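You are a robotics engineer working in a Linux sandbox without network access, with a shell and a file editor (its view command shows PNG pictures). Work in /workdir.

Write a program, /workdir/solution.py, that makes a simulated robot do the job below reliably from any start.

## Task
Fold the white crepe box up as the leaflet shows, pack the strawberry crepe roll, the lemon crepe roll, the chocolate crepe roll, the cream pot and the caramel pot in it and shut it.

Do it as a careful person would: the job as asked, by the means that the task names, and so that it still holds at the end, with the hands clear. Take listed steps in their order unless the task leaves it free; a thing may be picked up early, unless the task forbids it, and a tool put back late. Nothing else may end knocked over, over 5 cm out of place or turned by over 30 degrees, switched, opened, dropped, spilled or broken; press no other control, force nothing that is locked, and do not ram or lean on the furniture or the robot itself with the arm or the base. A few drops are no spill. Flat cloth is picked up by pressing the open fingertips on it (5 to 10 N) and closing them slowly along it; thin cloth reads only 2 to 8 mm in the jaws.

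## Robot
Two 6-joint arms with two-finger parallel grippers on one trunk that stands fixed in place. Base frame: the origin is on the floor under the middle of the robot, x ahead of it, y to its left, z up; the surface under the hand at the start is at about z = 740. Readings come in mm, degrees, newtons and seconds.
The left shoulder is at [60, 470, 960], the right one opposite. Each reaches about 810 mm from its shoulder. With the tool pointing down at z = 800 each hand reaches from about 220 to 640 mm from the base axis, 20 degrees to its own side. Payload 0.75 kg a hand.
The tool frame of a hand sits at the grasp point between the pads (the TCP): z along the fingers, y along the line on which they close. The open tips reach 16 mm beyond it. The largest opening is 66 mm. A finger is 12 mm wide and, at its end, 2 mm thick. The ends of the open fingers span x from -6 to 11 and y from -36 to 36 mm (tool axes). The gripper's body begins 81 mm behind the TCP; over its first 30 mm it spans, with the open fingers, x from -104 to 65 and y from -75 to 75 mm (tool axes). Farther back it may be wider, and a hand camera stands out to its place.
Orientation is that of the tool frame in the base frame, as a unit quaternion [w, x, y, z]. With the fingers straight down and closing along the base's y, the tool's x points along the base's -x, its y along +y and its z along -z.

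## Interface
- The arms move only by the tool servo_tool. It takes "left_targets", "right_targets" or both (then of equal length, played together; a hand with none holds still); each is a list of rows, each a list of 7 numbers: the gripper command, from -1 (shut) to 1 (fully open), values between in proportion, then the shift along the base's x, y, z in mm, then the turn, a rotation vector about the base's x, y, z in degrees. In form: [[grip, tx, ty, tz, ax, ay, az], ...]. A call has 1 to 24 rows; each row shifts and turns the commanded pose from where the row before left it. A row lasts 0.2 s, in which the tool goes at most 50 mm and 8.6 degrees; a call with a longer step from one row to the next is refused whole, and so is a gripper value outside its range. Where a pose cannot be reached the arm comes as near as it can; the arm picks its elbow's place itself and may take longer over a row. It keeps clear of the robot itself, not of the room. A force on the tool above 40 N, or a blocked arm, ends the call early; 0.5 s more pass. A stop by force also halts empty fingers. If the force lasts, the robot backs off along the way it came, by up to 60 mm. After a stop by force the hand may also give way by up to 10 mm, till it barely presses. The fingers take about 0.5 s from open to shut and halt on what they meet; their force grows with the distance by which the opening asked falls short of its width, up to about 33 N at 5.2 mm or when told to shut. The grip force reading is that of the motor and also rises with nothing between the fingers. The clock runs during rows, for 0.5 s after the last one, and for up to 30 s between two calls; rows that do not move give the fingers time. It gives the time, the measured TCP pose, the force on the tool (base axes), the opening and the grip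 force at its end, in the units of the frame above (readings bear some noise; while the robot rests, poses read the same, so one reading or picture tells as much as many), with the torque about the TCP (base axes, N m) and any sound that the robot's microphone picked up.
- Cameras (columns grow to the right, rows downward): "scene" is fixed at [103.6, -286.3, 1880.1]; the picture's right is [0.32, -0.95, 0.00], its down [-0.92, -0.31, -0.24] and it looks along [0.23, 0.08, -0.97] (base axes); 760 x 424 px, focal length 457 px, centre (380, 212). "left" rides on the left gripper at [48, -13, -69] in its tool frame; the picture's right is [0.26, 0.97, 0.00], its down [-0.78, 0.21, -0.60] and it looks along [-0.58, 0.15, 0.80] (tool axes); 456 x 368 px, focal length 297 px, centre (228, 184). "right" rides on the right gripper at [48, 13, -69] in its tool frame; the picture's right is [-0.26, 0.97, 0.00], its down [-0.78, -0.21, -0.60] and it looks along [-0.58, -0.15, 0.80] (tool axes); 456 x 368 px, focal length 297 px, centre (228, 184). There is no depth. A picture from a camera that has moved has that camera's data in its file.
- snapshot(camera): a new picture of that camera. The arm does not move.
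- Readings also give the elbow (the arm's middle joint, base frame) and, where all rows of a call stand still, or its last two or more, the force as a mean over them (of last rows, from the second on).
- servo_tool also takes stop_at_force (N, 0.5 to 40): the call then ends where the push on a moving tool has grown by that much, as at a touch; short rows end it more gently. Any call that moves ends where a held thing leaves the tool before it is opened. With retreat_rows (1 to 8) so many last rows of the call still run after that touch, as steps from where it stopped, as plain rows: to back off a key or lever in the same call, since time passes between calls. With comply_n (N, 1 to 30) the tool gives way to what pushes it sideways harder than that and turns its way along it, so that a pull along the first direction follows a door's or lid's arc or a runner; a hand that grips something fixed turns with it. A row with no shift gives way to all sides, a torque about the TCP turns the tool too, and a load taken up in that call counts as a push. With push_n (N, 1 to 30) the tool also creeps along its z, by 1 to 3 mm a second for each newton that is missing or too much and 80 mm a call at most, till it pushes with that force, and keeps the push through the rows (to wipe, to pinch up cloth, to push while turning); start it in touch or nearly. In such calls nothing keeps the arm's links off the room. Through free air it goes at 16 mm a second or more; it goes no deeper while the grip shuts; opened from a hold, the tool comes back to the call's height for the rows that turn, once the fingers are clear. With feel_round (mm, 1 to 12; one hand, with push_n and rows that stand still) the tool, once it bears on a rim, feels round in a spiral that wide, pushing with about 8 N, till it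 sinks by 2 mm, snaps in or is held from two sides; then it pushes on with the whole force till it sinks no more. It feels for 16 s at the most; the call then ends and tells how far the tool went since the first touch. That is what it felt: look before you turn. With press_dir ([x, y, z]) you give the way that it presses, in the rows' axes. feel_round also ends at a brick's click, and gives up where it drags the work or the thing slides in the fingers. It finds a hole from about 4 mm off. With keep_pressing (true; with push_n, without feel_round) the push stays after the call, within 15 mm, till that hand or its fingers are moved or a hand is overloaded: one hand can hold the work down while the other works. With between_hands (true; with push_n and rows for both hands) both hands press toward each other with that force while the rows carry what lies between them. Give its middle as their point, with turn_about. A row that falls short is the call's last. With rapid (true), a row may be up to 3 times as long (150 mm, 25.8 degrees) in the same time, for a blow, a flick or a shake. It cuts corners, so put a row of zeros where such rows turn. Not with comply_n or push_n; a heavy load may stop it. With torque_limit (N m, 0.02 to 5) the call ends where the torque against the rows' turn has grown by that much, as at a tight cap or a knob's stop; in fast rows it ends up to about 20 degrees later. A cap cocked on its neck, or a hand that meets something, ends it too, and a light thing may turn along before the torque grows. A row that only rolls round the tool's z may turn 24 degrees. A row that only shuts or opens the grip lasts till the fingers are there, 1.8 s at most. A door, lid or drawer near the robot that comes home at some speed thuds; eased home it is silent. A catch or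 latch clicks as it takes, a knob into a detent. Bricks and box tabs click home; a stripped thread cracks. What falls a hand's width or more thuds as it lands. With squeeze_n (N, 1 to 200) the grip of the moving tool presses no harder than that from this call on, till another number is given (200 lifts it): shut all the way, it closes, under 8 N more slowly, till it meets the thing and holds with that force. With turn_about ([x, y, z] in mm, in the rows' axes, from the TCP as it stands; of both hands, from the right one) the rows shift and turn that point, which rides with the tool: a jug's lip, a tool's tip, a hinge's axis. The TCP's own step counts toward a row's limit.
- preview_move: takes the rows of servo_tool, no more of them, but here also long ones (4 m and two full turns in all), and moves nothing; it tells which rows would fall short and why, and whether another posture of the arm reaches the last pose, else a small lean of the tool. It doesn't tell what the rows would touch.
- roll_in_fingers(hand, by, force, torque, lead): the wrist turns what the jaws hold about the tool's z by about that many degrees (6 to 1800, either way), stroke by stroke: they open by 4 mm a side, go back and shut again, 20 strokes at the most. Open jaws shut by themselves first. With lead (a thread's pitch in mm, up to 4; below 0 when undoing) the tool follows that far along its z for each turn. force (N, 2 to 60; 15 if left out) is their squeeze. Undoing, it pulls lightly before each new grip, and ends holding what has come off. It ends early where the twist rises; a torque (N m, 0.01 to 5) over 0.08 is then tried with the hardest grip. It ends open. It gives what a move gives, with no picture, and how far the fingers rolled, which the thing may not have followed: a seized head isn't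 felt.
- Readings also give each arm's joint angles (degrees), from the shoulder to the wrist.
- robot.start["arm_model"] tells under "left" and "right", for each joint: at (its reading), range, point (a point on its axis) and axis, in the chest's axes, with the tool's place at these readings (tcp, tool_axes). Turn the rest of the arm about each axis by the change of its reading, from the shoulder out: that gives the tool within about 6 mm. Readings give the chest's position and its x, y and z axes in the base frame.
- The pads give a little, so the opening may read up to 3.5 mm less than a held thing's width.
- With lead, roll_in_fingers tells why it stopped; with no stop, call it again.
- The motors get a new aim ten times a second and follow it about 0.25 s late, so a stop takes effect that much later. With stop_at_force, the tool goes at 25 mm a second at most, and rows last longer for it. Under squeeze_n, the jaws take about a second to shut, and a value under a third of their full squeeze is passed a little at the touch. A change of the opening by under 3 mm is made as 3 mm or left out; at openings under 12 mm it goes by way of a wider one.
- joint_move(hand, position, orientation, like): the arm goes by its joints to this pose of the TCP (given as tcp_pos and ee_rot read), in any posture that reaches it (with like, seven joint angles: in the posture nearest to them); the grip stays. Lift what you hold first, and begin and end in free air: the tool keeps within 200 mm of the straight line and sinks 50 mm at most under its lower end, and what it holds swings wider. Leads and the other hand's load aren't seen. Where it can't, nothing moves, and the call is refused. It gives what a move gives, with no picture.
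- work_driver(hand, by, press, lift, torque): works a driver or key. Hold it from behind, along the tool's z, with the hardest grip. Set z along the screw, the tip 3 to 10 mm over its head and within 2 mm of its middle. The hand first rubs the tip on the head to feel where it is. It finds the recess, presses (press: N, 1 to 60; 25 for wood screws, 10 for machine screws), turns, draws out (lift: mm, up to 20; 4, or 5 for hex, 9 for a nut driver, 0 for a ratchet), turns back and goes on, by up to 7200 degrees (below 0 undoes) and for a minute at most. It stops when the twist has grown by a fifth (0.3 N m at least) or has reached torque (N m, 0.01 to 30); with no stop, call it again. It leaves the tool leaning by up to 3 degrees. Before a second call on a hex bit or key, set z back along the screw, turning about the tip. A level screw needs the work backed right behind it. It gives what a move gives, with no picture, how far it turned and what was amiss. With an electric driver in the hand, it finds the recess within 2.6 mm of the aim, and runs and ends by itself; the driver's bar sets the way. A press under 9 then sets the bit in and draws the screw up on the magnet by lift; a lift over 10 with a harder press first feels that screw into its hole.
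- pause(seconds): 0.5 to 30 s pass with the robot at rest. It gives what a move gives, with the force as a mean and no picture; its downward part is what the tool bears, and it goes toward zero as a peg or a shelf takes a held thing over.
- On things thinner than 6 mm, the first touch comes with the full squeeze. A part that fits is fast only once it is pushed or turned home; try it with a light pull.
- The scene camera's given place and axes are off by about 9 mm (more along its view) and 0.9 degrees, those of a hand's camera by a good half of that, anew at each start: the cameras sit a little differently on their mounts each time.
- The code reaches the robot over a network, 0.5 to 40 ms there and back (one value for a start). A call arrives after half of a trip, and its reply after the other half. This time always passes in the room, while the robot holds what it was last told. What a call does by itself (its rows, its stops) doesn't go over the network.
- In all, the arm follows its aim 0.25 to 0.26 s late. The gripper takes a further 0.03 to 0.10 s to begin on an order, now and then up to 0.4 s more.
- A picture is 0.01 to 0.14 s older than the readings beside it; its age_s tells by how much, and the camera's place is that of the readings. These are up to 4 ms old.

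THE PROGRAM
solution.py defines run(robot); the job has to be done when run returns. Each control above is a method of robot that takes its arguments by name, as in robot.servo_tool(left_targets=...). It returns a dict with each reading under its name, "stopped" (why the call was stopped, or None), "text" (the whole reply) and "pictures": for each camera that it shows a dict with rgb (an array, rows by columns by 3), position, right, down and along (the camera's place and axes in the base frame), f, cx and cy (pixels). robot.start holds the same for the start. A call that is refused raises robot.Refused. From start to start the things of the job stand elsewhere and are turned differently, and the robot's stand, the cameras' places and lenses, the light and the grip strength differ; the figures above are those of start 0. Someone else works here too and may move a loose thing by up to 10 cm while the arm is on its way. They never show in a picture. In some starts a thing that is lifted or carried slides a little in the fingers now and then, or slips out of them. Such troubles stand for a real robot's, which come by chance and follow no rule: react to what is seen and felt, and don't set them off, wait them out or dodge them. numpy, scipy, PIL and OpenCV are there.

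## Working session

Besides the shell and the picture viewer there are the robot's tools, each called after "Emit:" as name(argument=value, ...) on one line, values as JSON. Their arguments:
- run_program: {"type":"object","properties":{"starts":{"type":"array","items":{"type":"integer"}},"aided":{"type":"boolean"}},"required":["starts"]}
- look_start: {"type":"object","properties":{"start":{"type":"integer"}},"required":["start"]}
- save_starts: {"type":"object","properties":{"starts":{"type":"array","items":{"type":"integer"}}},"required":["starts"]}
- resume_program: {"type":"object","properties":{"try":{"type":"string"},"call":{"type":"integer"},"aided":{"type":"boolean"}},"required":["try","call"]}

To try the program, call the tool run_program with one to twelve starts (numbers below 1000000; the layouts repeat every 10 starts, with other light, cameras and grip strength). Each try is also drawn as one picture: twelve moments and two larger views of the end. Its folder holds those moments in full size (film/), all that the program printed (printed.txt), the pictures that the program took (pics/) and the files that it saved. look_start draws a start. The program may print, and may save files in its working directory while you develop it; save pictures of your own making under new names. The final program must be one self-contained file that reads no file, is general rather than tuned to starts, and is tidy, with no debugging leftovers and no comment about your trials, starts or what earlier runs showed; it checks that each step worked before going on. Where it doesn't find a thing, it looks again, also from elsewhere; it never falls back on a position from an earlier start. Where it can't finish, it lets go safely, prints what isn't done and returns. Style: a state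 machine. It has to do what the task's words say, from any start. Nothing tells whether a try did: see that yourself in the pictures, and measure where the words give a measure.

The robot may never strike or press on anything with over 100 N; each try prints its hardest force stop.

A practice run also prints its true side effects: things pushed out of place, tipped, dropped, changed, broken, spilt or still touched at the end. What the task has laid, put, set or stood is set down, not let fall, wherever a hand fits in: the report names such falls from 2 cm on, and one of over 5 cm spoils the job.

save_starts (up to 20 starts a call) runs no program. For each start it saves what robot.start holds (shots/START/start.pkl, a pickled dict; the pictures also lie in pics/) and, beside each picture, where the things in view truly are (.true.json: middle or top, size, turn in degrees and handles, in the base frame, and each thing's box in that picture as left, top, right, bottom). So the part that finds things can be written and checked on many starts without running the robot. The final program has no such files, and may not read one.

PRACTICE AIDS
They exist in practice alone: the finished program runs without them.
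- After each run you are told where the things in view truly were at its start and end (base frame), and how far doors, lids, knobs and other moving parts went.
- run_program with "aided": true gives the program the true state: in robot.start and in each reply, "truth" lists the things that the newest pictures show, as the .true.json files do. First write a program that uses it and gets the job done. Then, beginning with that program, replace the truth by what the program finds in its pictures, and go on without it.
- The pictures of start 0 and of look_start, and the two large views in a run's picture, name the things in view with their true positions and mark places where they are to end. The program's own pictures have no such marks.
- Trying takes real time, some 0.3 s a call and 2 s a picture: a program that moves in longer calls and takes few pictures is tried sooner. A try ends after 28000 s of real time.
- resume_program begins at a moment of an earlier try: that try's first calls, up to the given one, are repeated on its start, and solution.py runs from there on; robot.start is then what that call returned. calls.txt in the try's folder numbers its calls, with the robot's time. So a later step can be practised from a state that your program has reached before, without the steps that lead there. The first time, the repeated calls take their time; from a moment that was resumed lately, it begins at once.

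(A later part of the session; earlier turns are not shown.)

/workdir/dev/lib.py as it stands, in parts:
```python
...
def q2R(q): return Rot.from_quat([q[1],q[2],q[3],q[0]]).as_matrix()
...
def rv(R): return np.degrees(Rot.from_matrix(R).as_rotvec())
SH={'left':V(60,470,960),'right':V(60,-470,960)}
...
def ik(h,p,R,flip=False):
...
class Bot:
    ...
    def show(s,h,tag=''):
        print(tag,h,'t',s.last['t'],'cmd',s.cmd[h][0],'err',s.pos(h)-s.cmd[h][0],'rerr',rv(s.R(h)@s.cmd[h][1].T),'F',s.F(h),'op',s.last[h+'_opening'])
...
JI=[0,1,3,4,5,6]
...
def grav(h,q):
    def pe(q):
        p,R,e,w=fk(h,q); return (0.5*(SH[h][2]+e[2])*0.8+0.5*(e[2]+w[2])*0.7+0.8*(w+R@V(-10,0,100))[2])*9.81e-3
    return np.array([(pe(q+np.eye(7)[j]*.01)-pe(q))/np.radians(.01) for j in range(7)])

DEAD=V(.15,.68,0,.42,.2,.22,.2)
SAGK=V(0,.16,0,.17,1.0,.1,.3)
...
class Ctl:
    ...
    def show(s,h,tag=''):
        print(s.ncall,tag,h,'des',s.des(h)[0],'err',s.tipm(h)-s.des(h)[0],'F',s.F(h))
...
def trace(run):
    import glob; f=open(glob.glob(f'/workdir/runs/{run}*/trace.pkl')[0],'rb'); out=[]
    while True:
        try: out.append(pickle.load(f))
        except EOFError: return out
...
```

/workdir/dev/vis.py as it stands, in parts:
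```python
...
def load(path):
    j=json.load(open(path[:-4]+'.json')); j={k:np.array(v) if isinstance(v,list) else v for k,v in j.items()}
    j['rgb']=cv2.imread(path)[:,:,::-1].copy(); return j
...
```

View /workdir/tmp/m1.png

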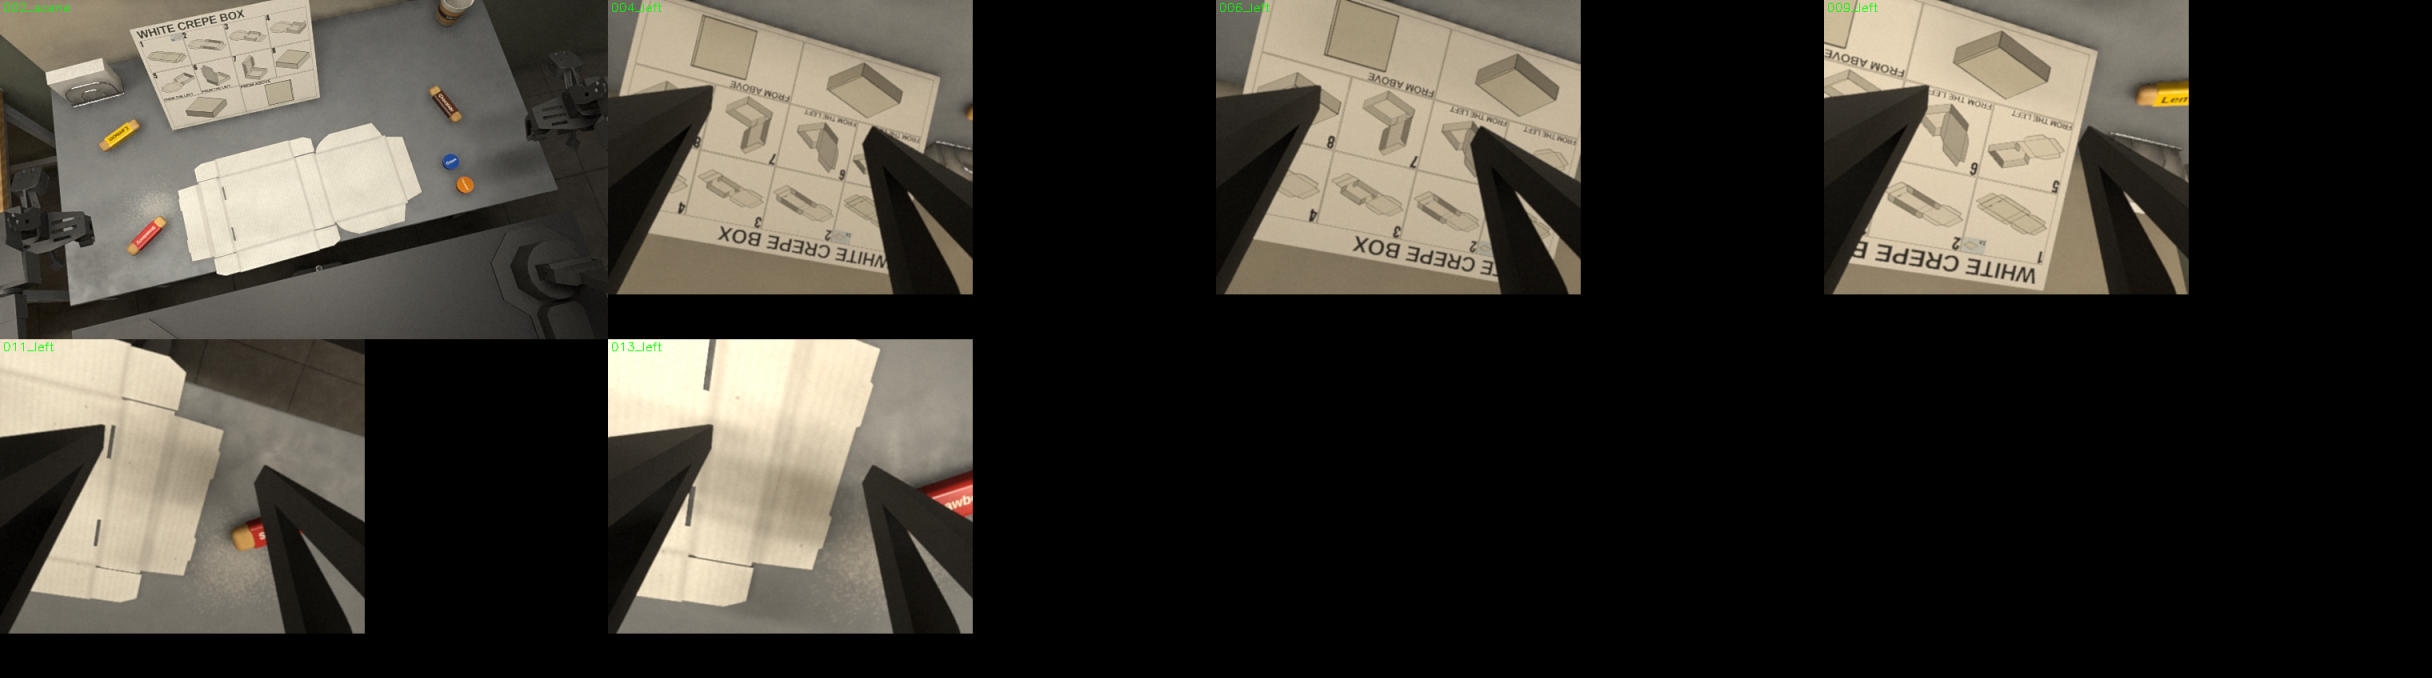

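```bash
mkdir -p /workdir/src && cd /workdir/src && cat > a_base.py <<'E'
"""Fold a roll-end box up from its flat blank, pack it and shut it, with two arms.

Lengths are in mm, angles in degrees and forces in N.  The program works in a frame in which the
blank's lid lies to the robot's right; if it lies to the left, readings and orders are mirrored.
"""
from collections import namedtuple

import cv2
import numpy as np
from scipy.spatial import ConvexHull
from scipy.spatial.transform import Rotation

TABLE = 740.0
EX, EY, EZ = np.eye(3)
ZERO = np.zeros(3)


class Trouble(Exception):
    """A step did not go as planned."""


# ---------------------------------------------------------------------------------- geometry

def vec(*values):
    return np.array(values, float)


def norm(v):
    return float(np.linalg.norm(v))


def unit(v):
    return np.asarray(v, float) / norm(v)


def sin(angle):
    return np.sin(np.radians(angle))


def cos(angle):
    return np.cos(np.radians(angle))


def atan2(y, x):
    return np.degrees(np.arctan2(y, x))


def wrap(angle):
    return (angle + 180) % 360 - 180


def turn(rotation_vector):
    return cv2.Rodrigues(np.radians(np.asarray(rotation_vector, float)))[0]


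def turn_vector(matrix):
    return Rotation.from_matrix(matrix).as_rotvec(degrees=True)


def tool_axes(along, closing):
    """The tool's orientation with its fingers along one direction and closing along another."""
    z = unit(along)
    y = unit(closing - z * (z @ closing))
    return np.column_stack([np.cross(y, z), y, z])


class Solid:
    """A convex body, given by its corners."""

    def __init__(self, corners):
        self.corners = np.array(corners, float)
        planes = np.unique(ConvexHull(self.corners).equations.round(5), axis=0)
        self.normals, self.offsets = planes[:, :3], planes[:, 3]

    @classmethod
    def block(cls, xs, ys, zs):
        return cls([(x, y, z) for x in xs for y in ys for z in zs])

    def distance(self, points):
        """How far each point lies outside (less than the true distance near corners)."""
        return (points @ self.normals.T + self.offsets).max(-1)

    def hides(self, eye, points, margin=0.0):
        """Whether the body lies between the eye and each point."""
        start = self.normals @ eye + self.offsets - margin
        rate = (points - eye) @ self.normals.T
        with np.errstate(divide='ignore', invalid='ignore'):
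            at = -start / rate
        enter = np.where(rate < 0, at, 0).max(1)
        leave = np.where(rate >= 0, at, 1).min(1)
        return np.maximum(enter, 0) < np.minimum(leave, 1)
E
cat > b_arm.py <<'E'
# -------------------------------------------------------------------------------------- arms

OPEN = 66.0
TIP = vec(2.5, 0, 16)                       # the middle of the shut fingertips, in tool axes
DOWN = np.diag([-1.0, 1.0, -1.0])
JOINT_LOW = vec(-175, -102, 4, -172, 12, -172)
JOINT_HIGH = vec(175, 68, 176, 172, 124, 172)
PLAY = vec(.15, .68, .42, .2, .22, .2)      # how far friction keeps each joint behind its aim
SAG = vec(0, .16, .17, 1.0, .1, .3)         # how far each joint gives to gravity, per N m
GIVE = vec(.8, .21, .21, .8, .35, 2.0)      # how far it gives to a load on the tool, per N m

BODY = [Solid.block((-24, 24), (-75, 75), (-125, -81)),
        Solid.block((38, 68), (-35, 35), (-95, -58)),
        Solid.block((-104, -24), (-45, 45), (-145, -92)),
        Solid.block((-35, 35), (-35, 35), (-200, -125))]
FINGER = Solid([(TIP[0] + x * half, y, z) for x in (-1, 1)
                for z, half, thick in ((16, 6, 2), (-39, 23, 20), (-62, 30, 20), (-81, 30, 20))
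                for y in (0, thick)])

Way = namedtuple('Way', 'p R grip push', defaults=(None, None))
Way.__doc__ = """A pose of the TCP, with the opening and the force to exert there."""


def way(place, axes, point=TIP, grip=None, push=None):
    """The Way that puts a point of the tool at a place."""
    return Way(place - axes @ point, axes, grip, push)


def finger_tip(side, opening=OPEN):
    """The inner edge of the tip of the finger on the tool's +y or -y side."""
    return TIP + vec(0, side * opening / 2, 0)


class Arm:
    """One arm: its kinematics, its errors and what it was last told."""

    def __init__(self, name):
        self.name = name
        self.side = 1 if name == 'left' else -1
        self.shoulder = vec(60, 470 * self.side, 960)
        self.offset = np.zeros(6)       # true less read joint angles
        self.mount = np.zeros(6)        # shift and turn of the camera on its mount
        self.trim = np.zeros(6)         # learnt share of the joints' lag
        self.sense = np.zeros(6)        # which way each joint last moved
        self.read = self.aim = self.order = None
        self.force = ZERO
        self.opening = self.grip = OPEN
        self.push = ZERO

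    def chain(self, q):
        """The TCP's place and axes, and a point on and the direction of each joint's axis."""
        roll = -self.side * EZ
        links = ((ZERO, roll), (ZERO, EY), (vec(59.5, 0, 300), EY),
                 (300 * EZ, roll), (ZERO, EY), (ZERO, roll))
        p, R, points, axes = self.shoulder, np.eye(3), [], []
        for (shift, axis), angle in zip(links, q):
            p = p + R @ shift
            points.append(p)
            axes.append(R @ axis)
            R = R @ turn(axis * angle)
        return p + 199.8 * R[:, 2], R, np.array(points), np.array(axes)

    def joints(self, p, R):
        """The joint angles for a pose of the TCP, or None if it is too far away."""
        wrist = p - 199.8 * R[:, 2] - self.shoulder
        upper, skew = np.hypot(59.5, 300), atan2(59.5, 300)
        c = (wrist @ wrist - upper ** 2 - 300 ** 2) / (600 * upper)
        if abs(c) > 1:
            return None
        bend = np.degrees(np.arccos(c))
        waist = atan2(wrist[1], wrist[0])
        lift = atan2(norm(wrist[:2]), wrist[2]) - atan2(300 * sin(bend), upper + 300 * c) - skew
        M = (turn(waist * EZ) @ turn((lift + bend + skew) * EY)).T @ R
        s = -self.side
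        return vec(s * waist, lift, bend + skew, s * atan2(M[1, 2], M[0, 2]),
                   atan2(norm(M[:2, 2]), M[2, 2]), s * atan2(M[2, 1], -M[2, 0]))

    def reach(self, target):
        """The joint angles for a Way, or None if the arm can't take it with room to spare."""
        q = self.joints(target.p, target.R)
        if q is None or q[2] < 28 or np.any(q < JOINT_LOW) or np.any(q > JOINT_HIGH):
            return None
        return q

    def pose(self):
        """Where the TCP truly is."""
        return Way(*self.chain(self.read + self.offset)[:2])

    def aimed(self):
        """Where the TCP is meant to be."""
        return Way(*self.chain(self.aim)[:2])

    def place(self, point=TIP):
        p, R = self.pose()[:2]
        return p + R @ point

    def lag(self, q, push):
        """How far the joints stay behind their orders at these angles."""
        p, R, points, axes = self.chain(q)
        elbow, wrist = points[2], points[3]
        moment = GIVE * np.sum(np.cross(axes, p - points) * push, 1) / 1000
        for last, mass, middle in ((2, .8, (self.shoulder + elbow) / 2), (3, .7, (elbow + wrist) / 2),
                                   (6, .8, wrist + R @ vec(-10, 0, 100))):
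            moment[:last] += (SAG * np.cross(axes, middle - points)[:, 2])[:last] * mass * 9.81e-3
        return moment + PLAY * self.sense + self.trim

    def row(self, q, grip, push):
        """The servo row that brings the joints to these true angles."""
        self.sense = np.clip(self.sense + (q - self.aim) / .08, -1, 1)
        self.aim, self.grip, self.push = q, grip, push
        p, R = self.chain(q - self.offset + self.lag(q, push))[:2]
        (p0, R0), self.order = self.order, (p, R)
        return [np.clip(2 * grip / OPEN - 1, -1, 1), *(p - p0), *turn_vector(R @ R0.T)]

    def solids(self, q=None, opening=None):
        """The arm's bodies, each as (solid, origin, axes)."""
        p, R, points, _ = self.chain(self.read + self.offset if q is None else q)
        half = (self.opening if opening is None else opening) / 2
        parts = [(body, p, R) for body in BODY]
        parts += [(FINGER, p + R[:, 1] * s * half, R * vec(1, s, 1)) for s in (1, -1)]
        for a, b in ((points[0], points[2]), (points[2], points[3])):
            parts.append((LINK, a, tool_axes(b - a, np.cross(b - a, EZ) + 1e-6 * EY)))
        return parts


LINK = Solid.block((-45, 45), (-45, 45), (-40, 335))


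class Robot:
    """The two arms, moved in true coordinates, and the cameras."""

    def __init__(self, link):
        self.link = link
        self.mirrored = False
        self.left, self.right = self.arms = Arm('left'), Arm('right')
        self.heard = []
        self.take(link.start)
        for arm in self.arms:
            self.restart(arm)
            arm.order = (arm.order[0] + vec(1, 0, 8), DOWN)

    def outer(self, name):
        """What the robot calls this hand or camera."""
        return {'left': 'right', 'right': 'left'}.get(name, name) if self.mirrored else name

    def flip(self):
        return vec(1, -1 if self.mirrored else 1, 1)

    def mirror(self):
        """Swap left and right in all that follows."""
        self.mirrored = not self.mirrored
        self.left, self.right = self.arms = self.right, self.left
        m = vec(1, -1, 1)
        for arm, name in zip(self.arms, ('left', 'right')):
            arm.name, arm.side, arm.shoulder = name, -arm.side, arm.shoulder * m
            arm.order = (arm.order[0] * m, arm.order[1] * np.outer(m, m))

    def take(self, reply):
        m = self.flip()
        for arm in self.arms:
            name = self.outer(arm.name)
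            w, x, y, z = reply[name + '_ee_rot']
            R = Rotation.from_quat([x, y, z, w]).as_matrix() * np.outer(m, m)
            q = arm.joints(np.array(reply[name + '_tcp_pos']) * m, R)
            arm.read = np.delete(reply[name + '_joint angles'], 2) if q is None else q
            arm.opening = reply[name + '_opening']
            arm.force = np.array(reply[name + '_force']) * m
        self.time = reply['t']

    @staticmethod
    def restart(arm):
        """After a stop the orders go on from where the arm stands."""
        arm.aim, arm.order, arm.push = arm.read + arm.offset, arm.chain(arm.read)[:2], ZERO

    def play(self, steps, **options):
        """Send each arm through its list of (joint angles, opening, push)."""
        m = self.flip()
        signs = np.r_[1, m, m * m[1]]
        count = max(map(len, steps.values()))
        for first in range(0, count, 24):
            rows = {self.outer(arm.name) + '_targets':
                    [(signs * arm.row(*path[min(i, len(path) - 1)])).tolist()
                     for i in range(first, min(count, first + 24))] for arm, path in steps.items()}
            reply = self.link.servo_tool(**rows, **options)
            self.take(reply)
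            self.heard += [str(reply[key]) for key in reply if 'sound' in key or 'heard' in key]
            short = any('reach' in key for key in reply)
            if reply['stopped'] or short:
                for arm in steps:
                    self.restart(arm)
                raise Trouble(f"the move was stopped: {reply['stopped'] or 'out of reach'}")

    def move(self, paths, speed=26.0, spin=5.5, hold=0, **options):
        """Move the arms in straight lines through their Ways, which they pass together."""
        paths = {arm: [path] if isinstance(path, Way) else path for arm, path in paths.items()}
        now = {arm: arm.aimed()._replace(grip=arm.grip, push=arm.push) for arm in paths}
        steps = {arm: [] for arm in paths}
        for i in range(max(map(len, paths.values()))):
            legs, count = {}, 1
            for arm, path in paths.items():
                a, b = now[arm], path[min(i, len(path) - 1)]
                b = Way(b.p, b.R, a.grip if b.grip is None else b.grip, ZERO if b.push is None else b.push)
                swing = turn_vector(b.R @ a.R.T)
                count = max(count, int(np.ceil(max(norm(b.p - a.p) / speed, norm(swing) / spin) - 1e-3)))
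                legs[arm], now[arm] = (a, b, swing), b
            for arm, (a, b, swing) in legs.items():
                for t in np.arange(1, count + 1) / count:
                    q = arm.reach(Way(a.p + (b.p - a.p) * t, turn(swing * t) @ a.R))
                    if q is None:
                        raise Trouble(f'the {self.outer(arm.name)} arm does not reach {b.p.round()}')
                    steps[arm].append((q, a.grip + (b.grip - a.grip) * t, a.push + (b.push - a.push) * t))
        self.play({arm: path + path[-1:] * hold for arm, path in steps.items()}, **options)

    def swing(self, targets):
        """Move the arms through free air, each joint evenly."""
        steps = {}
        for arm, target in targets.items():
            end = arm.reach(target)
            if end is None:
                raise Trouble(f'the {self.outer(arm.name)} arm does not reach {target.p.round()}')
            probe = [arm.chain(q) for q in np.linspace(arm.aim, end, 11)]
            pace = max(max(norm(a[0] - b[0]) / 34, norm(turn_vector(a[1] @ b[1].T)) / 6.8)
                       for a, b in zip(probe, probe[1:]))
            grip = arm.grip if target.grip is None else target.grip
            steps[arm] = [(q, grip, ZERO) for q in np.linspace(arm.aim, end, int(10 * pace) + 2)[1:]]
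        self.play(steps)

    def settle(self, *arms, within=0.7):
        """Correct what the arms, in free air, still are off their aims."""
        for _ in range(2):
            off = [arm for arm in arms if norm(arm.pose().p - arm.aimed().p) > within]
            if not off:
                break
            for arm in off:
                error = arm.aim - arm.read - arm.offset
                arm.trim += np.where(np.abs(arm.sense) > .9, error, 0)
                arm.sense = np.where(np.abs(error) > .04, np.sign(error), arm.sense)
            self.play({arm: [(arm.aim, arm.grip, ZERO)] for arm in off})

    def set_grip(self, arm, opening, rows=3, **options):
        self.play({arm: [(arm.aim, opening, arm.push)] * rows}, **options)

    def wait(self, seconds):
        self.take(self.link.pause(seconds=seconds))

    def picture(self, camera):
        """A new picture, as (pixels, focal length, centre, camera place, camera axes)."""
        name = self.outer(camera)
        shot = self.link.snapshot(camera=name)['pictures'][name]
        m = self.flip()
        rgb, centre = np.asarray(shot['rgb']), vec(shot['cx'], shot['cy'])
        axes = np.column_stack([shot['right'], shot['down'], shot['along']]) * m[:, None]
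        if self.mirrored:
            rgb, centre[0], axes[:, 0] = rgb[:, ::-1].copy(), rgb.shape[1] - centre[0], -axes[:, 0]
        return rgb, shot['f'], centre - .5, np.array(shot['position']) * m, axes
E
cat > c_box.py <<'E'
# --------------------------------------------------------------------------------------- box

CARD = 3.2          # thickness of the card
NEAR, FAR = -1, 1   # the box's two sides, as the robot sees them


def both_halves(half):
    return half + [(-x, y) for x, y in reversed(half)]


class Panel:
    """One flat part of the blank.  The blank's x runs across it, its y toward the front wall."""

    def __init__(self, parent, hinge, outward, outline):
        self.parent = parent
        self.hinge, self.outward = vec(*hinge, 0), vec(*outward, 0)
        self.outline = np.array([(x, y, 0) for x, y in outline], float)
        self.solid = Solid([p + EZ * z for p in self.outline for z in (-CARD / 2, CARD / 2)])


def make_panels():
    panels = {
        'base': Panel(None, (0, 0), (0, 0), both_halves([(101.6, -106.5), (101.6, 106.5)])),
        'front': Panel('base', (0, 106.5), (0, 1), both_halves([(102.7, 106.5), (102.7, 159.7)])),
        'rim': Panel('front', (0, 159.7), (0, 1), both_halves([(98.2, 159.7), (98.2, 166.3)])),
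        'inner': Panel('rim', (0, 166.3), (0, 1), both_halves(
            [(98, 166.3), (95.7, 216.6), (72.5, 216.6), (72.5, 219.7), (39.5, 219.7), (39.5, 216.6)])),
        'back': Panel('base', (0, -106.5), (0, -1), both_halves([(101.3, -106.5), (101.3, -159.8)])),
        'lid': Panel('back', (0, -159.8), (0, -1), both_halves([(97.2, -159.8), (97.2, -362.6)])),
        'flap': Panel('lid', (0, -362.6), (0, -1), both_halves([(92, -362.6), (80.5, -407)]))}
    ear = [(104.3, 103.1), (152.7, 103.1), (152.7, 142), (142.5, 162.2), (104.3, 162.2)]
    wing = [(97.2, 165.3), (105.6, 168), (112.2, 172), (119.8, 180), (125.6, 188), (132.4, 200),
            (140.6, 217), (140.6, 338), (97.2, 355.5)]
    for s in (NEAR, FAR):
        panels['side', s] = Panel('base', (101.6 * s, 0), (s, 0), [
            (x * s, y) for x, y in ((101.6, -103.1), (154.5, -103.1), (154.5, 103.1), (101.6, 103.1))])
        for name, end in (('front ear', 1), ('back ear', -1)):
            panels[name, s] = Panel(('side', s), (128.5 * s, 103.1 * end), (0, end),
                                    [(x * s, y * end) for x, y in ear])
        panels['wing', s] = Panel('lid', (97.2 * s, -260), (s, 0), [(x * s, -y) for x, y in wing])
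    return panels


PANELS = make_panels()
NAMES = list(PANELS)
INDEX = {name: i for i, name in enumerate(NAMES)}


def lineage(name):
    return [] if name is None else [name] + lineage(PANELS[name].parent)


# CARRIES[i, j]: turning panel i about its hinge moves panel j.
CARRIES = np.array([[a in lineage(b) for b in NAMES] for a in NAMES])


def cut_edges(step=5.0):
    """Points along the card's cut edges: panel, place, outward normal and gap to the next panel."""
    lines = []
    for name, panel in PANELS.items():
        middle = panel.outline.mean(0)
        for a, b in zip(panel.outline, np.roll(panel.outline, -1, 0)):
            normal = unit(np.cross(b - a, EZ))
            lines.append((name, a, b, normal * np.sign(normal @ (a - middle))))
    for s in (NEAR, FAR):
        for y, normal in ((97.5, EY), (101.7, -EY)):
            lines.append(('base', vec(38 * s, y, 0), vec(74 * s, y, 0), normal))
    found = []
    for name, a, b, normal in lines:
        count = int(norm(b - a) / step)
        for p in (a + (b - a) * (i + .5) / count for i in range(count)):
            if all(panel.solid.distance(p + normal * .5) > 0
                   for other, panel in PANELS.items() if other != name):
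                found.append((INDEX[name], p, normal))
    return [np.array(column) for column in zip(*found)]


EDGE_PANEL, EDGE_POINT, EDGE_NORMAL = cut_edges()
Hinge = namedtuple('Hinge', 'origin out up axis')
Hinge.__doc__ = """A crease: its middle, and its panel's direction and inner face's normal."""


class Box:
    """Where the box stands and how far each of its creases is folded."""

    def __init__(self, x=0.0, y=0.0, yaw=0.0):
        self.pose = vec(x, y, TABLE + CARD / 2, 0, 0, yaw)     # place, tilts about x and y, yaw
        self.angles = np.zeros(len(NAMES))

    def __getitem__(self, name):
        return self.angles[INDEX[name]]

    def __setitem__(self, name, angle):
        self.angles[INDEX[name]] = angle

    def folded(self, angles):
        """A copy with some creases at other angles."""
        box = Box()
        box.pose, box.angles = self.pose.copy(), self.angles.copy()
        for name, angle in angles.items():
            box[name] = angle
        return box

    @property
    def axes(self):
        return turn([*self.pose[3:5], 0]) @ turn(self.pose[5] * EZ)

    def frames(self):
        """For each panel the (shift, rotation) that takes the flat blank's points to their places."""
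        frames = {'base': (self.pose[:3].copy(), self.axes)}
        for name, panel in PANELS.items():
            if panel.parent:
                shift, R = frames[panel.parent]
                own = R @ turn(np.cross(panel.outward, EZ) * self[name])
                frames[name] = (shift + (R - own) @ panel.hinge, own)
        return frames

    def point(self, name, x, y, z=0.0):
        """Where a point of the flat blank is, z over the middle of this panel's card."""
        shift, R = self.frames()[name]
        return shift + R @ vec(x, y, z)

    def at(self, x, y, height=0.0):
        """A place in the base's axes, at a height over the table."""
        return self.point('base', x, y, height - CARD / 2)

    def hinge(self, name, angle=None):
        shift, R = (self if angle is None else self.folded({name: angle})).frames()[name]
        out, up = R @ PANELS[name].outward, R[:, 2]
        return Hinge(shift + R @ PANELS[name].hinge, out, up, np.cross(out, up))

    def solids(self):
        return [(PANELS[name].solid, *frame) for name, frame in self.frames().items()]

    def edges(self, eye):
        """The outline of the faces that are turned to the eye: points, normals and directions."""
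        shifts, turns = (np.array(a)[EDGE_PANEL] for a in zip(*self.frames().values()))
        points = shifts + np.einsum('nij,nj->ni', turns, EDGE_POINT)
        normals, faces = np.einsum('nij,nj->ni', turns, EDGE_NORMAL), turns[:, :, 2]
        toward = np.sign(np.sum((eye - points) * faces, 1))[:, None]
        return points + faces * toward * CARD / 2, normals, np.cross(normals, faces)
E
cat /workdir/tmp/tips.py | head -40; cd /workdir; python3 - <<'E'
import pickle,numpy as np,sys
sys.path.insert(0,'dev')
from lib import *
for run in ('036_start0','036_start3','033_start0','029_start13'):
    T=trace(run)
    for h in SH:
        E=[];D=[]
        for n,cmd,q,d,last in T:
            qm=ik(h,np.array(last[h+'_tcp_pos']),q2R(last[h+'_ee_rot']))
            if last[h+'_tcp_pos'][2]<790: continue
            E.append((q[h]-qm)[JI]);D.append(d[h][JI])
        E=np.array(E);D=np.array(D)
        if len(E)>5:
            np.set_printoptions(precision=2); print(run,h,len(E),'mean',E.mean(0),'sd',E.std(0),'slope',np.array([np.polyfit(D[:,j],E[:,j],1)[0] for j in range(6)]))
E
```

```text
import sys; sys.path.insert(0,'dev')
from fit1 import *
X={('036_start3','left'):[-10.9,7.8,3.1,0,.4,0],('036_start3','right'):[-11.5,1.8,8,-.3,.6,0],('036_start0','left'):[-3.2,1.2,-4,.4,-.1,0],('036_start0','right'):[-3.9,-4.5,5.3,.2,-.3,-.1]}
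ims=[]
for (run,h),x in X.items():
    T,out=pickle.load(open(f'runs/{run}/fit.pkl','rb')); O=[o for o in out if o['h']==h]; o=O[0]
    im=np.max([o['pic']['rgb'] for o in O],0)[:,:,::-1]; im=(255*(im/255.)**.6).astype(np.uint8)
    p0,R0=camof(o['pic']); cp=o['R'].T@(p0-o['pos']); cR=o['R'].T@R0; print(cp,o['pic']['f'],o['pic']['cx'],o['pic']['cy'])
    S=3; im=cv2.resize(im,None,fx=S,fy=S,interpolation=cv2.INTER_CUBIC)
    for xx,col in ((np.zeros(6),(255,0,0)),(np.array(x),(0,0,255))):
        for s in (1,-1):
            P=np.array([[-30,s*33,-62],[-6,s*33,16],[6,s*33,16],[6+.3*40,s*33,-24]],float); uv=(pj(o['pic'],cp+xx[:3],E(xx[3:])@cR,P)[0]+.5)*S
            cv2.polylines(im,[uv.astype(np.int32)],False,col,1)
    ims.append(im[150:800,100:1300])
cv2.imwrite('tmp/m1.png',cv2.resize(np.vstack([np.hstack(ims[:2]),np.hstack(ims[2:])]),None,fx=.7,fy=.7,interpolation=cv2.INTER_AREA))
036_start0 left 71 mean [ 0.01  0.47 -0.68 -0.13  0.6   0.21] sd [0.16 0.37 0.35 0.24 0.26 0.22] slope [-0.05 -0.15 -0.15 -0.04  0.05  0.07]
036_start0 right 71 mean [-0.04  0.57 -0.53 -0.09  0.42  0.24] sd [0.15 0.42 0.31 0.24 0.2  0.22] slope [-0.08 -0.25 -0.14  0.   -0.03 -0.02]
036_start3 left 71 mean [-0.04  0.44 -0.52 -0.15  0.27  0.47] sd [0.15 0.25 0.35 0.45 0.31 0.41] slope [ 0.03 -0.12 -0.11 -0.12  0.14  0.18]
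036_start3 right 71 mean [ 0.08  0.63 -0.64 -0.29  0.41  0.5 ] sd [0.19 0.48 0.36 0.34 0.21 0.35] slope [-0.12 -0.27 -0.12  0.06 -0.06  0.01]
033_start0 left 14 mean [ 0.35 -0.49  0.27 -0.52 -0.44  0.83] sd [0.3  0.31 0.24 0.34 0.31 0.47] slope [ 1.09e+12 -7.08e-02 -2.76e-01  8.22e-02 -4.03e-01  2.82e-01]
033_start0 right 56 mean [ 0.25  1.06 -0.78  0.13  0.59  0.36] sd [0.04 0.12 0.07 0.07 0.03 0.08] slope [-0.13 -0.53 -0.39 -0.06 -0.29 -0.18]
029_start13 right 44 mean [ 0.11  0.66 -0.59  0.07  0.22  0.22] sd [0.04 0.15 0.08 0.03 0.05 0.04] slope [-0.05 -0.33 -0.3  -0.03  0.11 -0.11]<stdin>:14: RankWarning: Polyfit may be poorly conditioned
<stdin>:14: RankWarning: Polyfit may be poorly conditioned
<stdin>:14: RankWarning: Polyfit may be poorly conditioned
<stdin>:14: RankWarning: Polyfit may be poorly conditioned
<stdin>:14: RankWarning: Polyfit may be poorly conditioned
<stdin>:14: RankWarning: Polyfit may be poorly conditioned
<stdin>:14: RankWarning: Polyfit may be poorly conditioned
<stdin>:14: RankWarning: Polyfit may be poorly conditioned
<stdin>:14: RankWarning: Polyfit may be poorly conditioned
<stdin>:14: RankWarning: Polyfit may be poorly conditioned
<stdin>:14: RankWarning: Polyfit may be poorly conditioned
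<stdin>:14: RankWarning: Polyfit may be poorly conditioned
```

```bash
cd /workdir; cat > tmp/fr5.py <<'E'
import pickle,numpy as np,sys,warnings
warnings.simplefilter('ignore')
sys.path.insert(0,'dev')
from lib import *
from scipy.optimize import least_squares
np.set_printoptions(precision=2)
for run in ('036_start0','036_start3'):
    T=trace(run)
    for h in SH:
        D=[];prev=None
        for n,cmd,q,d,last in T:
            qm=ik(h,np.array(last[h+'_tcp_pos']),q2R(last[h+'_ee_rot']))
            if prev is not None and np.abs(q[h]-prev).max()<1e-6: 
                if D: D[-1]=(cmd[h],qm,d[h],grav(h,qm))
                continue
            prev=q[h].copy(); D.append((cmd[h],qm,d[h],grav(h,qm)))
        def res(x):
            r=[]
            for (p,R),qm,d,g in D:
                qc=ik(h,p+x[:3],R@Rot.from_rotvec(np.radians(x[3:6])).as_matrix())
                r.append((qc-qm)[JI]-x[6:12]*d[JI]-x[12:18]*g[JI])
            return np.concatenate(r+[(x[12:18]-SAGK[JI])*.5])
        r=least_squares(res,np.r_[np.zeros(6),DEAD[JI],SAGK[JI]],loss='soft_l1',f_scale=.1)
        print(run,h,len(D),'dp',r.x[:3],'dr',r.x[3:6],'dead',r.x[6:12],'sag',r.x[12:],'\n   sd',r.fun[:-6].reshape(-1,6).std(0))
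        s=pickle.load(open(f'shots/{run[9:]}/start.pkl','rb')); print('   start',s[h+'_tcp_pos'],rv(q2R(s[h+'_ee_rot'])@DOWN.T),s[h+'_joint angles'])
E
python3 tmp/fr5.py
```

```text
036_start0 left 19 dp [-0.83  0.37 -1.16] dr [ 0.17 -0.27  0.06] dead [0.09 0.74 0.37 0.05 0.26 0.26] sag [-0.    0.16  0.16  1.34  0.08  0.34] 
   sd [0.15 0.23 0.26 0.23 0.22 0.21]
   start [313.7, 163.5, 1069.6] [ 0.69  0.46 -0.11] [50.4, 8.2, 0.0, 77.8, 0.0, 94.9, 50.2]
036_start0 right 19 dp [-1.59  0.23  0.1 ] dr [-0.17 -0.21 -0.24] dead [0.08 0.7  0.38 0.13 0.19 0.17] sag [-0.    0.18  0.12  1.04  0.46  0.33] 
   sd [0.14 0.21 0.26 0.16 0.19 0.19]
   start [319.7, -150.0, 1051.9] [-0.69  0.46  0.23] [51.0, 10.9, 0.0, 77.5, 0.0, 92.5, 50.7]
036_start3 left 19 dp [-1.11 -0.51  0.87] dr [ 0.35 -0.24  0.37] dead [0.1  0.7  0.31 0.13 0.32 0.29] sag [-0.    0.16  0.18  0.92  0.17  0.27] 
   sd [0.17 0.25 0.43 0.23 0.35 0.22]
   start [277.2, 80.1, 1063.7] [ 0.8   0.46 -0.23] [60.9, 18.6, 0.0, 64.2, 0.1, 98.3, 60.6]
036_start3 right 19 dp [-1.35  0.29 -0.95] dr [-0.21 -0.09 -0.29] dead [0.11 0.64 0.43 0.19 0.1  0.28] sag [-0.    0.15  0.15  0.48  0.38  0.28] 
   sd [0.14 0.28 0.28 0.3  0.22 0.33]
   start [264.9, -114.8, 1071.4] [-0.8   0.46  0.23] [60.0, 10.8, 0.0, 73.9, 0.1, 96.2, 59.8]
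```

```bash
cd /workdir/src && cat > d_sight.py <<'E'
# ------------------------------------------------------------------------------------- sight

def sample(image, places):
    """The image's values at an array of (column, row) places."""
    flat = places.reshape(-1, places.shape[-2], 2).astype(np.float32)
    values = cv2.remap(image, flat[..., 0], flat[..., 1], cv2.INTER_LINEAR, borderMode=cv2.BORDER_REPLICATE)
    return values.reshape(places.shape[:-1] + image.shape[2:])


def hidden(solids, eye, points, margin=0.0):
    """Which points the solids hide from the eye."""
    covered = np.zeros(len(points), bool)
    for solid, origin, axes in solids:
        covered |= solid.hides((eye - origin) @ axes, (points - origin) @ axes, margin)
    return covered


class View:
    """One picture, with what is known of its camera's pose."""

    def __init__(self, robot, camera, scene_error):
        self.rgb, self.focal, self.centre, place, axes = robot.picture(camera)
        self.light = np.log(self.rgb.astype(np.float32).mean(2) + 25)
        self.size = vec(*self.light.shape[::-1])
        self.arm = next((arm for arm in robot.arms if arm.name == camera), None)
        self.blocks = [part for arm in robot.arms for part in arm.solids()]
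        self.slack = np.zeros(6)        # what is left of the camera's error in this picture alone
        if self.arm:
            self.read = self.arm.read.copy()
            p, R = self.arm.chain(self.read)[:2]
            self.given, self.error = (R.T @ (place - p), R.T @ axes), self.arm.mount
            self.fingers = [(FINGER, EY * s * self.arm.opening / 2, np.diag([1., s, 1])) for s in (1, -1)]
            self.blocks = [part for arm in robot.arms if arm is not self.arm for part in arm.solids()]
        else:
            self.given, self.error = (place, axes), scene_error
        self.update()

    def update(self):
        """Work out the camera's pose, and how each unknown moves it: as (values, points, axes, slides)."""
        place, axes = self.given[0] + self.error[:3], turn(self.error[3:]) @ self.given[1]
        self.motions, R = [], np.eye(3)
        slides = np.arange(6) < 3
        if self.arm:
            p, R, points, directions = self.arm.chain(self.read + self.arm.offset)
            place, axes = p + R @ place, R @ axes
            self.motions.append((self.arm.offset, points, directions, np.zeros(6, bool)))
            self.own = [(solid, p + R @ origin, R @ turned) for solid, origin, turned in self.fingers]
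        self.eye, self.axes = place + self.slack[:3], turn(self.slack[3:]) @ axes
        self.motions += [(values, np.tile(self.eye, (6, 1)), np.vstack([frame.T, frame.T]), slides)
                         for values, frame in ((self.error, R), (self.slack, np.eye(3)))]

    def project(self, points):
        local = (points - self.eye) @ self.axes
        return local[..., :2] / np.maximum(local[..., 2:], 5) * self.focal + self.centre

    def ground(self, pixels, height):
        """The points at a height that these pixels show."""
        rays = np.concatenate([(pixels - self.centre) / self.focal, np.ones_like(pixels[..., :1])], -1) @ self.axes.T
        return self.eye + rays * (height - self.eye[2]) / rays[..., 2:]

    def sees(self, points, border=4):
        """Which points lie in the picture and are not behind the robot."""
        pixels = self.project(points)
        seen = ((points - self.eye) @ self.axes[:, 2] > 25) & np.all(
            (pixels > border) & (pixels < self.size - 1 - border), 1)
        which = np.nonzero(seen)[0]
        covered = hidden(self.blocks, self.eye, points[which], 8)
        if self.arm:
            covered |= hidden(self.own, self.eye, points[which], 3)
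        seen[which[covered]] = False
        return seen

    def outline(self, box, panels=None, border=4):
        """The box's edge points that this view should show: indices, points, pixels, outward normals."""
        points, normals, tangents = box.edges(self.eye)
        which = np.arange(len(points)) if panels is None else np.nonzero(panels[EDGE_PANEL])[0]
        which = which[self.sees(points[which], border)]
        near = points[which] + (self.eye - points[which]) * 1e-3
        which = which[~hidden(box.solids(), self.eye, near)]
        pixels = self.project(points[which])
        along = self.project(points[which] + tangents[which]) - pixels
        across = along[:, ::-1] * vec(1, -1) / (np.linalg.norm(along, axis=1, keepdims=True) + 1e-9)
        across *= np.sign(np.sum((self.project(points[which] + normals[which]) - pixels) * across, 1))[:, None]
        return which, points[which], pixels, across

    def steps(self, pixels, across, offsets):
        """How much darker it gets outward, at these offsets from each pixel."""
        places = pixels[:, None] + across[:, None] * offsets[:, None]
        return sample(self.light, places - across[:, None]) - sample(self.light, places + across[:, None])

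    def match(self, box, span):
        """Look for the box's edges within span pixels: indices, found pixels and normals."""
        which, _, pixels, across = self.outline(box)
        if not len(which):
            return which, pixels, across
        offsets = np.arange(-span, span + .1, .25)
        steps = self.steps(pixels, across, offsets)
        best = (np.minimum(steps, .25 + .2 * steps) * (1 - .4 * (offsets / span) ** 2)).argmax(1)
        good = (steps[np.arange(len(best)), best] > .07) & (best > 0) & (best < len(offsets) - 1)
        return which[good], (pixels + across * offsets[best, None])[good], across[good]

    def support(self, box, panels=None, span=1.0):
        """For each edge point in view, how well the picture bears it out (0 to 1)."""
        _, _, pixels, across = self.outline(box, panels)
        if not len(pixels):
            return np.zeros(0)
        return np.clip(self.steps(pixels, across, np.linspace(-span, span, 5)).max(1) / .15, 0, 1)


def box_motions(box):
    """How the box's pose and its creases move its points, as in View.motions."""
    frames = box.frames()
    hinges = [(shift + R @ PANELS[name].hinge, R @ np.cross(PANELS[name].outward, EZ))
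              for name, (shift, R) in ((name, frames[name]) for name in NAMES)]
    return [(box.pose, np.tile(box.pose[:3], (6, 1)), np.vstack([np.eye(3)] * 2), np.arange(6) < 3),
            (box.angles, *map(np.array, zip(*hinges)), np.zeros(len(NAMES), bool))]


def fit(views, box, unknowns, spans=(8, 5, 3, 2.5)):
    """Adjust the unknowns, each (array, expected values, spreads), till the box's edges fit the views.

    Gives the spread that is left in each unknown."""
    ends = np.cumsum([len(values) for values, _, _ in unknowns])
    columns = {id(values): slice(end - len(values), end) for (values, _, _), end in zip(unknowns, ends)}
    expected = np.concatenate([np.broadcast_to(mean, len(values)) for values, mean, _ in unknowns])
    firmness = np.concatenate([np.broadcast_to(spread, len(values)) for values, _, spread in unknowns]) ** -2.0
    for span in spans:
        matches = [view.match(box, span if view.arm else max(2, span / 2)) for view in views]
        for _ in range(3):
            normal = np.diag(firmness)
            slope = firmness * (np.concatenate([values for values, _, _ in unknowns]) - expected)
            own_motions = box_motions(box)
            for view, (which, found, across) in zip(views, matches):
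                points = box.edges(view.eye)[0][which]
                local = (points - view.eye) @ view.axes
                misses = np.sum((view.project(points) - found) * across, 1)
                pull = np.column_stack([across, -np.sum(across * local[:, :2], 1) / local[:, 2]])
                pull = pull * view.focal / local[:, 2:] @ view.axes.T
                rates = np.zeros((len(which), ends[-1]))
                for sign, motions in ((-1, view.motions), (1, own_motions)):
                    for values, origins, axes, slides in motions:
                        if id(values) in columns:
                            spin = np.cross(points, pull) @ axes.T - pull @ np.cross(axes, origins).T
                            rate = np.where(slides, pull @ axes.T, np.radians(spin))
                            if values is box.angles:
                                rate *= CARRIES[:, EDGE_PANEL[which]].T
                            rates[:, columns[id(values)]] = sign * rate
                weights = .5 / (1 + (misses / max(.7, span / 4)) ** 2)
                normal += rates.T @ (rates * weights[:, None])
                slope += rates.T @ (misses * weights)
            step = np.linalg.solve(normal, slope)
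            for values, _, _ in unknowns:
                values -= step[columns[id(values)]]
            for view in views:
                view.update()
    spreads = np.sqrt(np.diag(np.linalg.inv(normal)))
    return [spreads[columns[id(values)]] for values, _, _ in unknowns]


def gradients(image, blur):
    smooth = cv2.GaussianBlur(image, (0, 0), blur)
    return np.dstack([cv2.Sobel(smooth, cv2.CV_32F, 1, 0), cv2.Sobel(smooth, cv2.CV_32F, 0, 1)]) / 8


def search(view, box, yaws, xs, ys):
    """The best of these yaws and places for the box as it is folded, and how well it fits (0 to 1)."""
    slopes = gradients(view.light, 1.3)
    best = (-1.0, None)
    places = np.array([(x, y, 0) for x in xs for y in ys]) - box.pose[:3] * vec(1, 1, 0)
    for yaw in yaws:
        trial = box.folded({})
        trial.pose[5] = yaw
        points, normals, _ = trial.edges(view.eye)
        keep = np.nonzero(~hidden(trial.solids(), view.eye, points + (view.eye - points) * 1e-3))[0][::4]
        points, normals = points[keep], normals[keep]
        across = view.project(points + normals) - view.project(points)
        across /= np.linalg.norm(across, axis=1, keepdims=True) + 1e-9
        pixels = view.project(points + places[:, None])
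        inside = np.all((pixels > 1) & (pixels < view.size - 2), -1)
        scores = np.mean(np.clip(-np.sum(sample(slopes, pixels) * across, -1) / .06, -.3, 1) * inside, 1)
        if scores.max() > best[0]:
            trial.pose[:3] += places[scores.argmax()]
            best = (scores.max(), trial)
    return best[1], best[0]


def align(view, box):
    """Turn a hand's view, by its slack, till the box's edges roughly fit."""
    slopes = gradients(view.light, 2.5)
    shifts = np.array([(a, b) for a in range(-45, 46, 3) for b in range(-45, 46, 3)], float)
    start, best = view.axes.copy(), (-np.inf, view.slack[3:].copy())
    for roll in np.arange(-6, 6.1, 1.5):
        view.slack[3:] = start[:, 2] * roll
        view.update()
        _, _, pixels, across = view.outline(box, border=-30)
        if len(pixels) < 10:
            continue
        places = pixels + shifts[:, None]
        inside = np.all((places > 1) & (places < view.size - 2), -1)
        scores = np.sum(np.clip(-np.sum(sample(slopes, places) * across, -1), -.02, .06) * inside, 1)
        scores *= 1 - .1 * np.sum(shifts ** 2, 1) / 45 ** 2
        if scores.max() > best[0]:
            du, dv = np.degrees(shifts[scores.argmax()] / view.focal) * .85
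            best = (scores.max(), start @ vec(dv, -du, roll))
    view.slack[3:] = best[1]
    view.update()
E
cat > /workdir/dev/load.py <<'E'
import glob,os
def source():
    return '\n\n'.join(open(f).read() for f in sorted(glob.glob('/workdir/src/[a-z]_*.py')))
def load(ns):
    for f in sorted(glob.glob('/workdir/src/[a-z]_*.py')): exec(compile(open(f).read(),f,'exec'),ns)
E
cat > /workdir/dev/core.py <<'E'
import sys; sys.path.insert(0,'/workdir/dev')
import load as _l; _l.load(globals())
import pickle,time
np.set_printoptions(precision=1,suppress=True,linewidth=200)
def draw(view,box,scale=1):
    im=cv2.resize(view.rgb[:,:,::-1],None,fx=scale,fy=scale,interpolation=cv2.INTER_CUBIC if scale>1 else cv2.INTER_AREA)
    for u in view.outline(box)[2]: cv2.circle(im,tuple(np.round((u+.5)*scale*4-2).astype(int)),3,(0,0,255),-1,cv2.LINE_AA,2)
    return im
def sheet(ims,cols,path='/workdir/tmp/m1.png'):
    h=max(i.shape[0] for i in ims);w=max(i.shape[1] for i in ims); M=np.zeros(((len(ims)+cols-1)//cols*h,cols*w,3),np.uint8)
    for k,i in enumerate(ims): r,c=divmod(k,cols); M[r*h:r*h+i.shape[0],c*w:c*w+i.shape[1]]=i
    cv2.imwrite(path,M)
class Fake:
    def __init__(s,start): s.start=start; s.pictures=start['pictures']
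    def snapshot(s,camera): return {'pictures':s.pictures}
E
cat > /workdir/tmp/t1.py <<'E'
import sys; sys.path.insert(0,'/workdir/dev')
from core import *
import json
ims=[]
for s in range(20):
    st=pickle.load(open(f'/workdir/shots/{s}/start.pkl','rb')); r=Robot(Fake(st)); v=View(r,'scene',np.zeros(6))
    T=json.load(open(f'/workdir/shots/{s}/pics/000_scene.true.json')); T=[t for t in T if t['name']=='white crepe box']
    t=time.time(); b,sc=search(v,Box(400,0),[*range(-36,37,3),*range(144,217,3)],np.arange(290,560,8),np.arange(-200,220,8)); t=time.time()-t
    fit([v],b,[(b.pose,b.pose.copy(),vec(20,20,.01,.01,.01,5))])
    print(s,b.pose[[0,1,5]],round(sc,2),round(v.support(b).mean(),2),(T[0]['centre'],T[0]['yaw']) if T else None,round(t,1)); ims.append(draw(v,b,.5))
sheet(ims,4)
E
cd /workdir; python3 tmp/t1.py
```

```text
Traceback (most recent call last):
  File "/workdir/tmp/t1.py", line 7, in <module>
    T=json.load(open(f'/workdir/shots/{s}/pics/000_scene.true.json')); T=[t for t in T if t['name']=='white crepe box']
                                                                                          ~^^^^^^^^
TypeError: string indices must be integers, not 'str'
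```

View /workdir/tmp/m1.png

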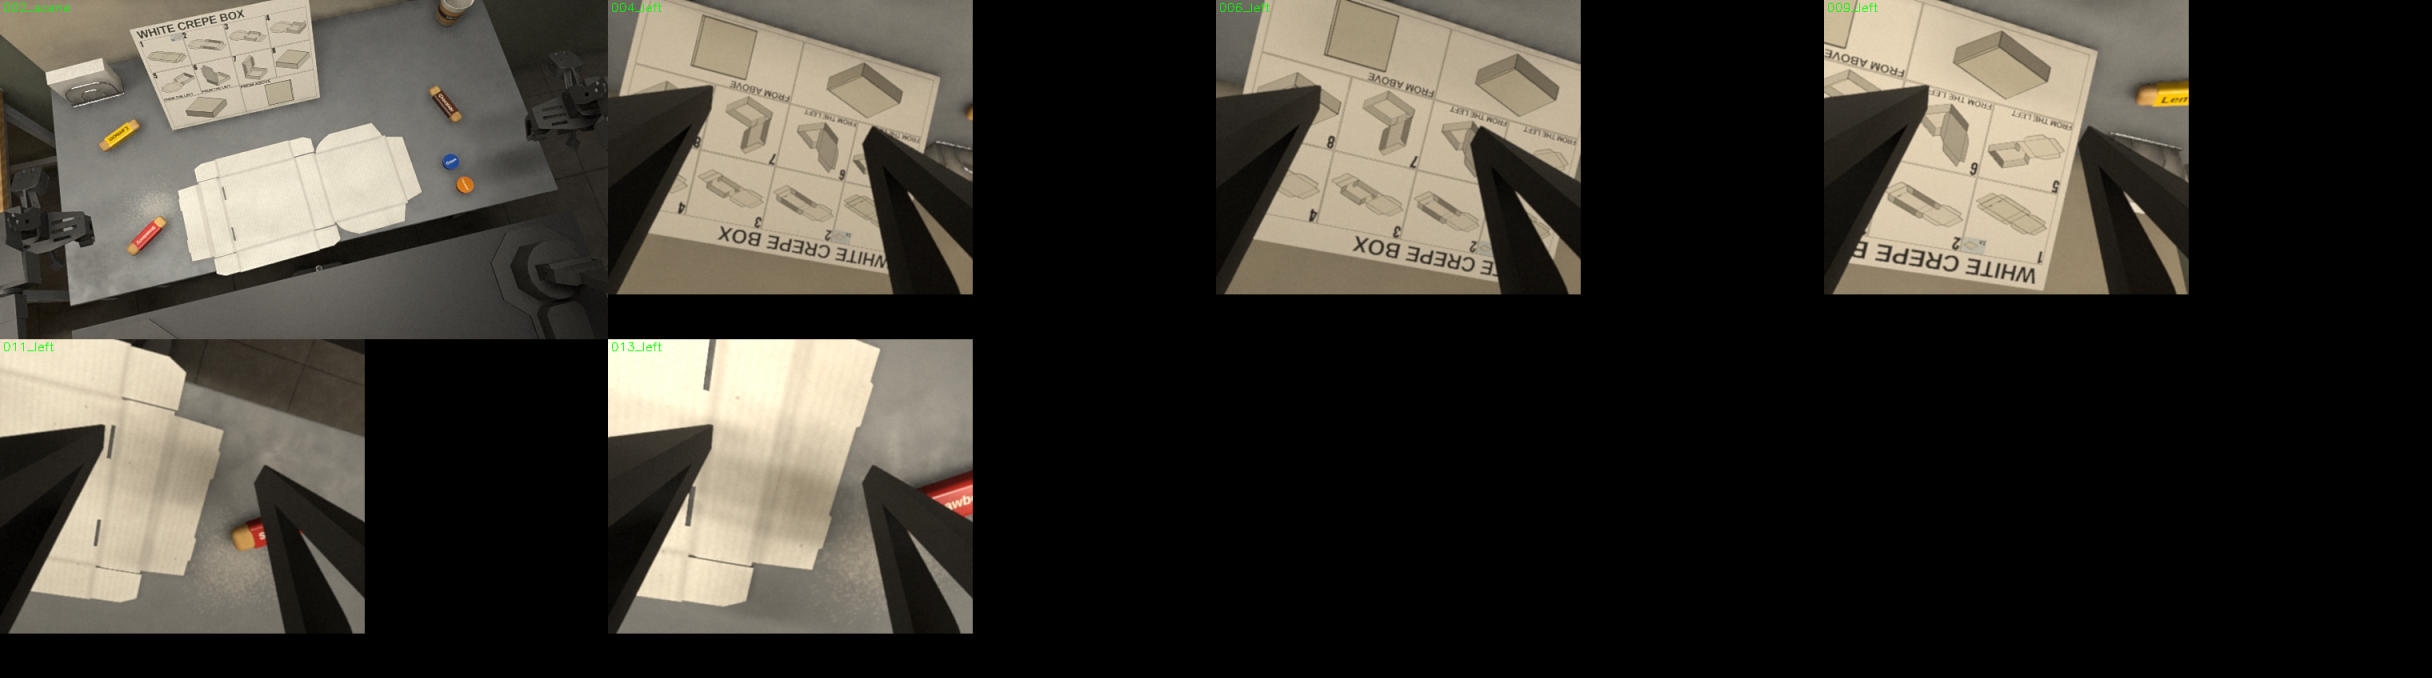

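```bash
cd /workdir; sed -i "s/T=\[t for t in T if/T=[t for t in T['things'] if/" tmp/t1.py; python3 tmp/t1.py
```

```text
0 [387.9 142.   -0.7] 0.7 0.99 ([397.0, 154.0, 741.0], 178.0) 1.0
1 [467.9  -6.8   1.3] 0.56 1.0 ([487.0, -20.0, 741.0], -178.0) 1.0
2 [435.  -53.8 183.2] 0.76 1.0 ([447.0, -49.0, 741.0], 2.0) 1.0
3 [448.4  83.8   6.1] 0.59 1.0 ([446.0, 94.0, 741.0], -174.0) 1.0
4 [472.4  42.7   6.2] 0.73 1.0 ([465.0, 59.0, 741.0], -175.0) 1.0
5 [404.7   9.  -22. ] 0.62 0.88 ([403.0, 8.0, 741.0], 158.0) 1.1
6 [429.4  27.4  -5.7] 0.7 1.0 ([437.0, 29.0, 741.0], 175.0) 1.1
7 [375.7 115.6   1.4] 0.49 1.0 ([382.0, 119.0, 741.0], -178.0) 1.1
8 [329.5 125.8 -17.9] 0.36 0.67 ([338.0, 122.0, 741.0], 162.0) 1.1
9 [358.1  88.2 -27.2] 0.51 0.81 ([373.0, 83.0, 741.0], 152.0) 1.1
10 [393.1 151.1  -1.5] 0.62 0.99 ([397.0, 154.0, 741.0], 178.0) 1.1
11 [482.  -37.    1.3] 0.64 1.0 ([487.0, -20.0, 741.0], -178.0) 1.1
12 [449.7 -60.3 182.3] 0.6 0.97 ([447.0, -48.0, 741.0], 2.0) 1.1
13 [449.8  86.8   5.6] 0.64 0.97 ([446.0, 94.0, 741.0], -174.0) 1.1
14 [460.4  62.    5.5] 0.61 1.0 ([465.0, 59.0, 741.0], -175.0) 1.1
15 [368.1 -16.1 -21.5] 0.54 0.87 ([403.0, 8.0, 741.0], 158.0) 1.1
16 [455.   21.1  -6.6] 0.73 0.99 ([437.0, 29.0, 741.0], 175.0) 1.1
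17 [401.1 113.    1.8] 0.51 0.98 ([382.0, 119.0, 741.0], -178.0) 1.1
18 [340.8 122.4 -17.8] 0.49 0.65 ([338.0, 122.0, 741.0], 162.0) 1.1
19 [367.9  94.3 -28.4] 0.48 0.93 ([373.0, 83.0, 741.0], 152.0) 1.0
```

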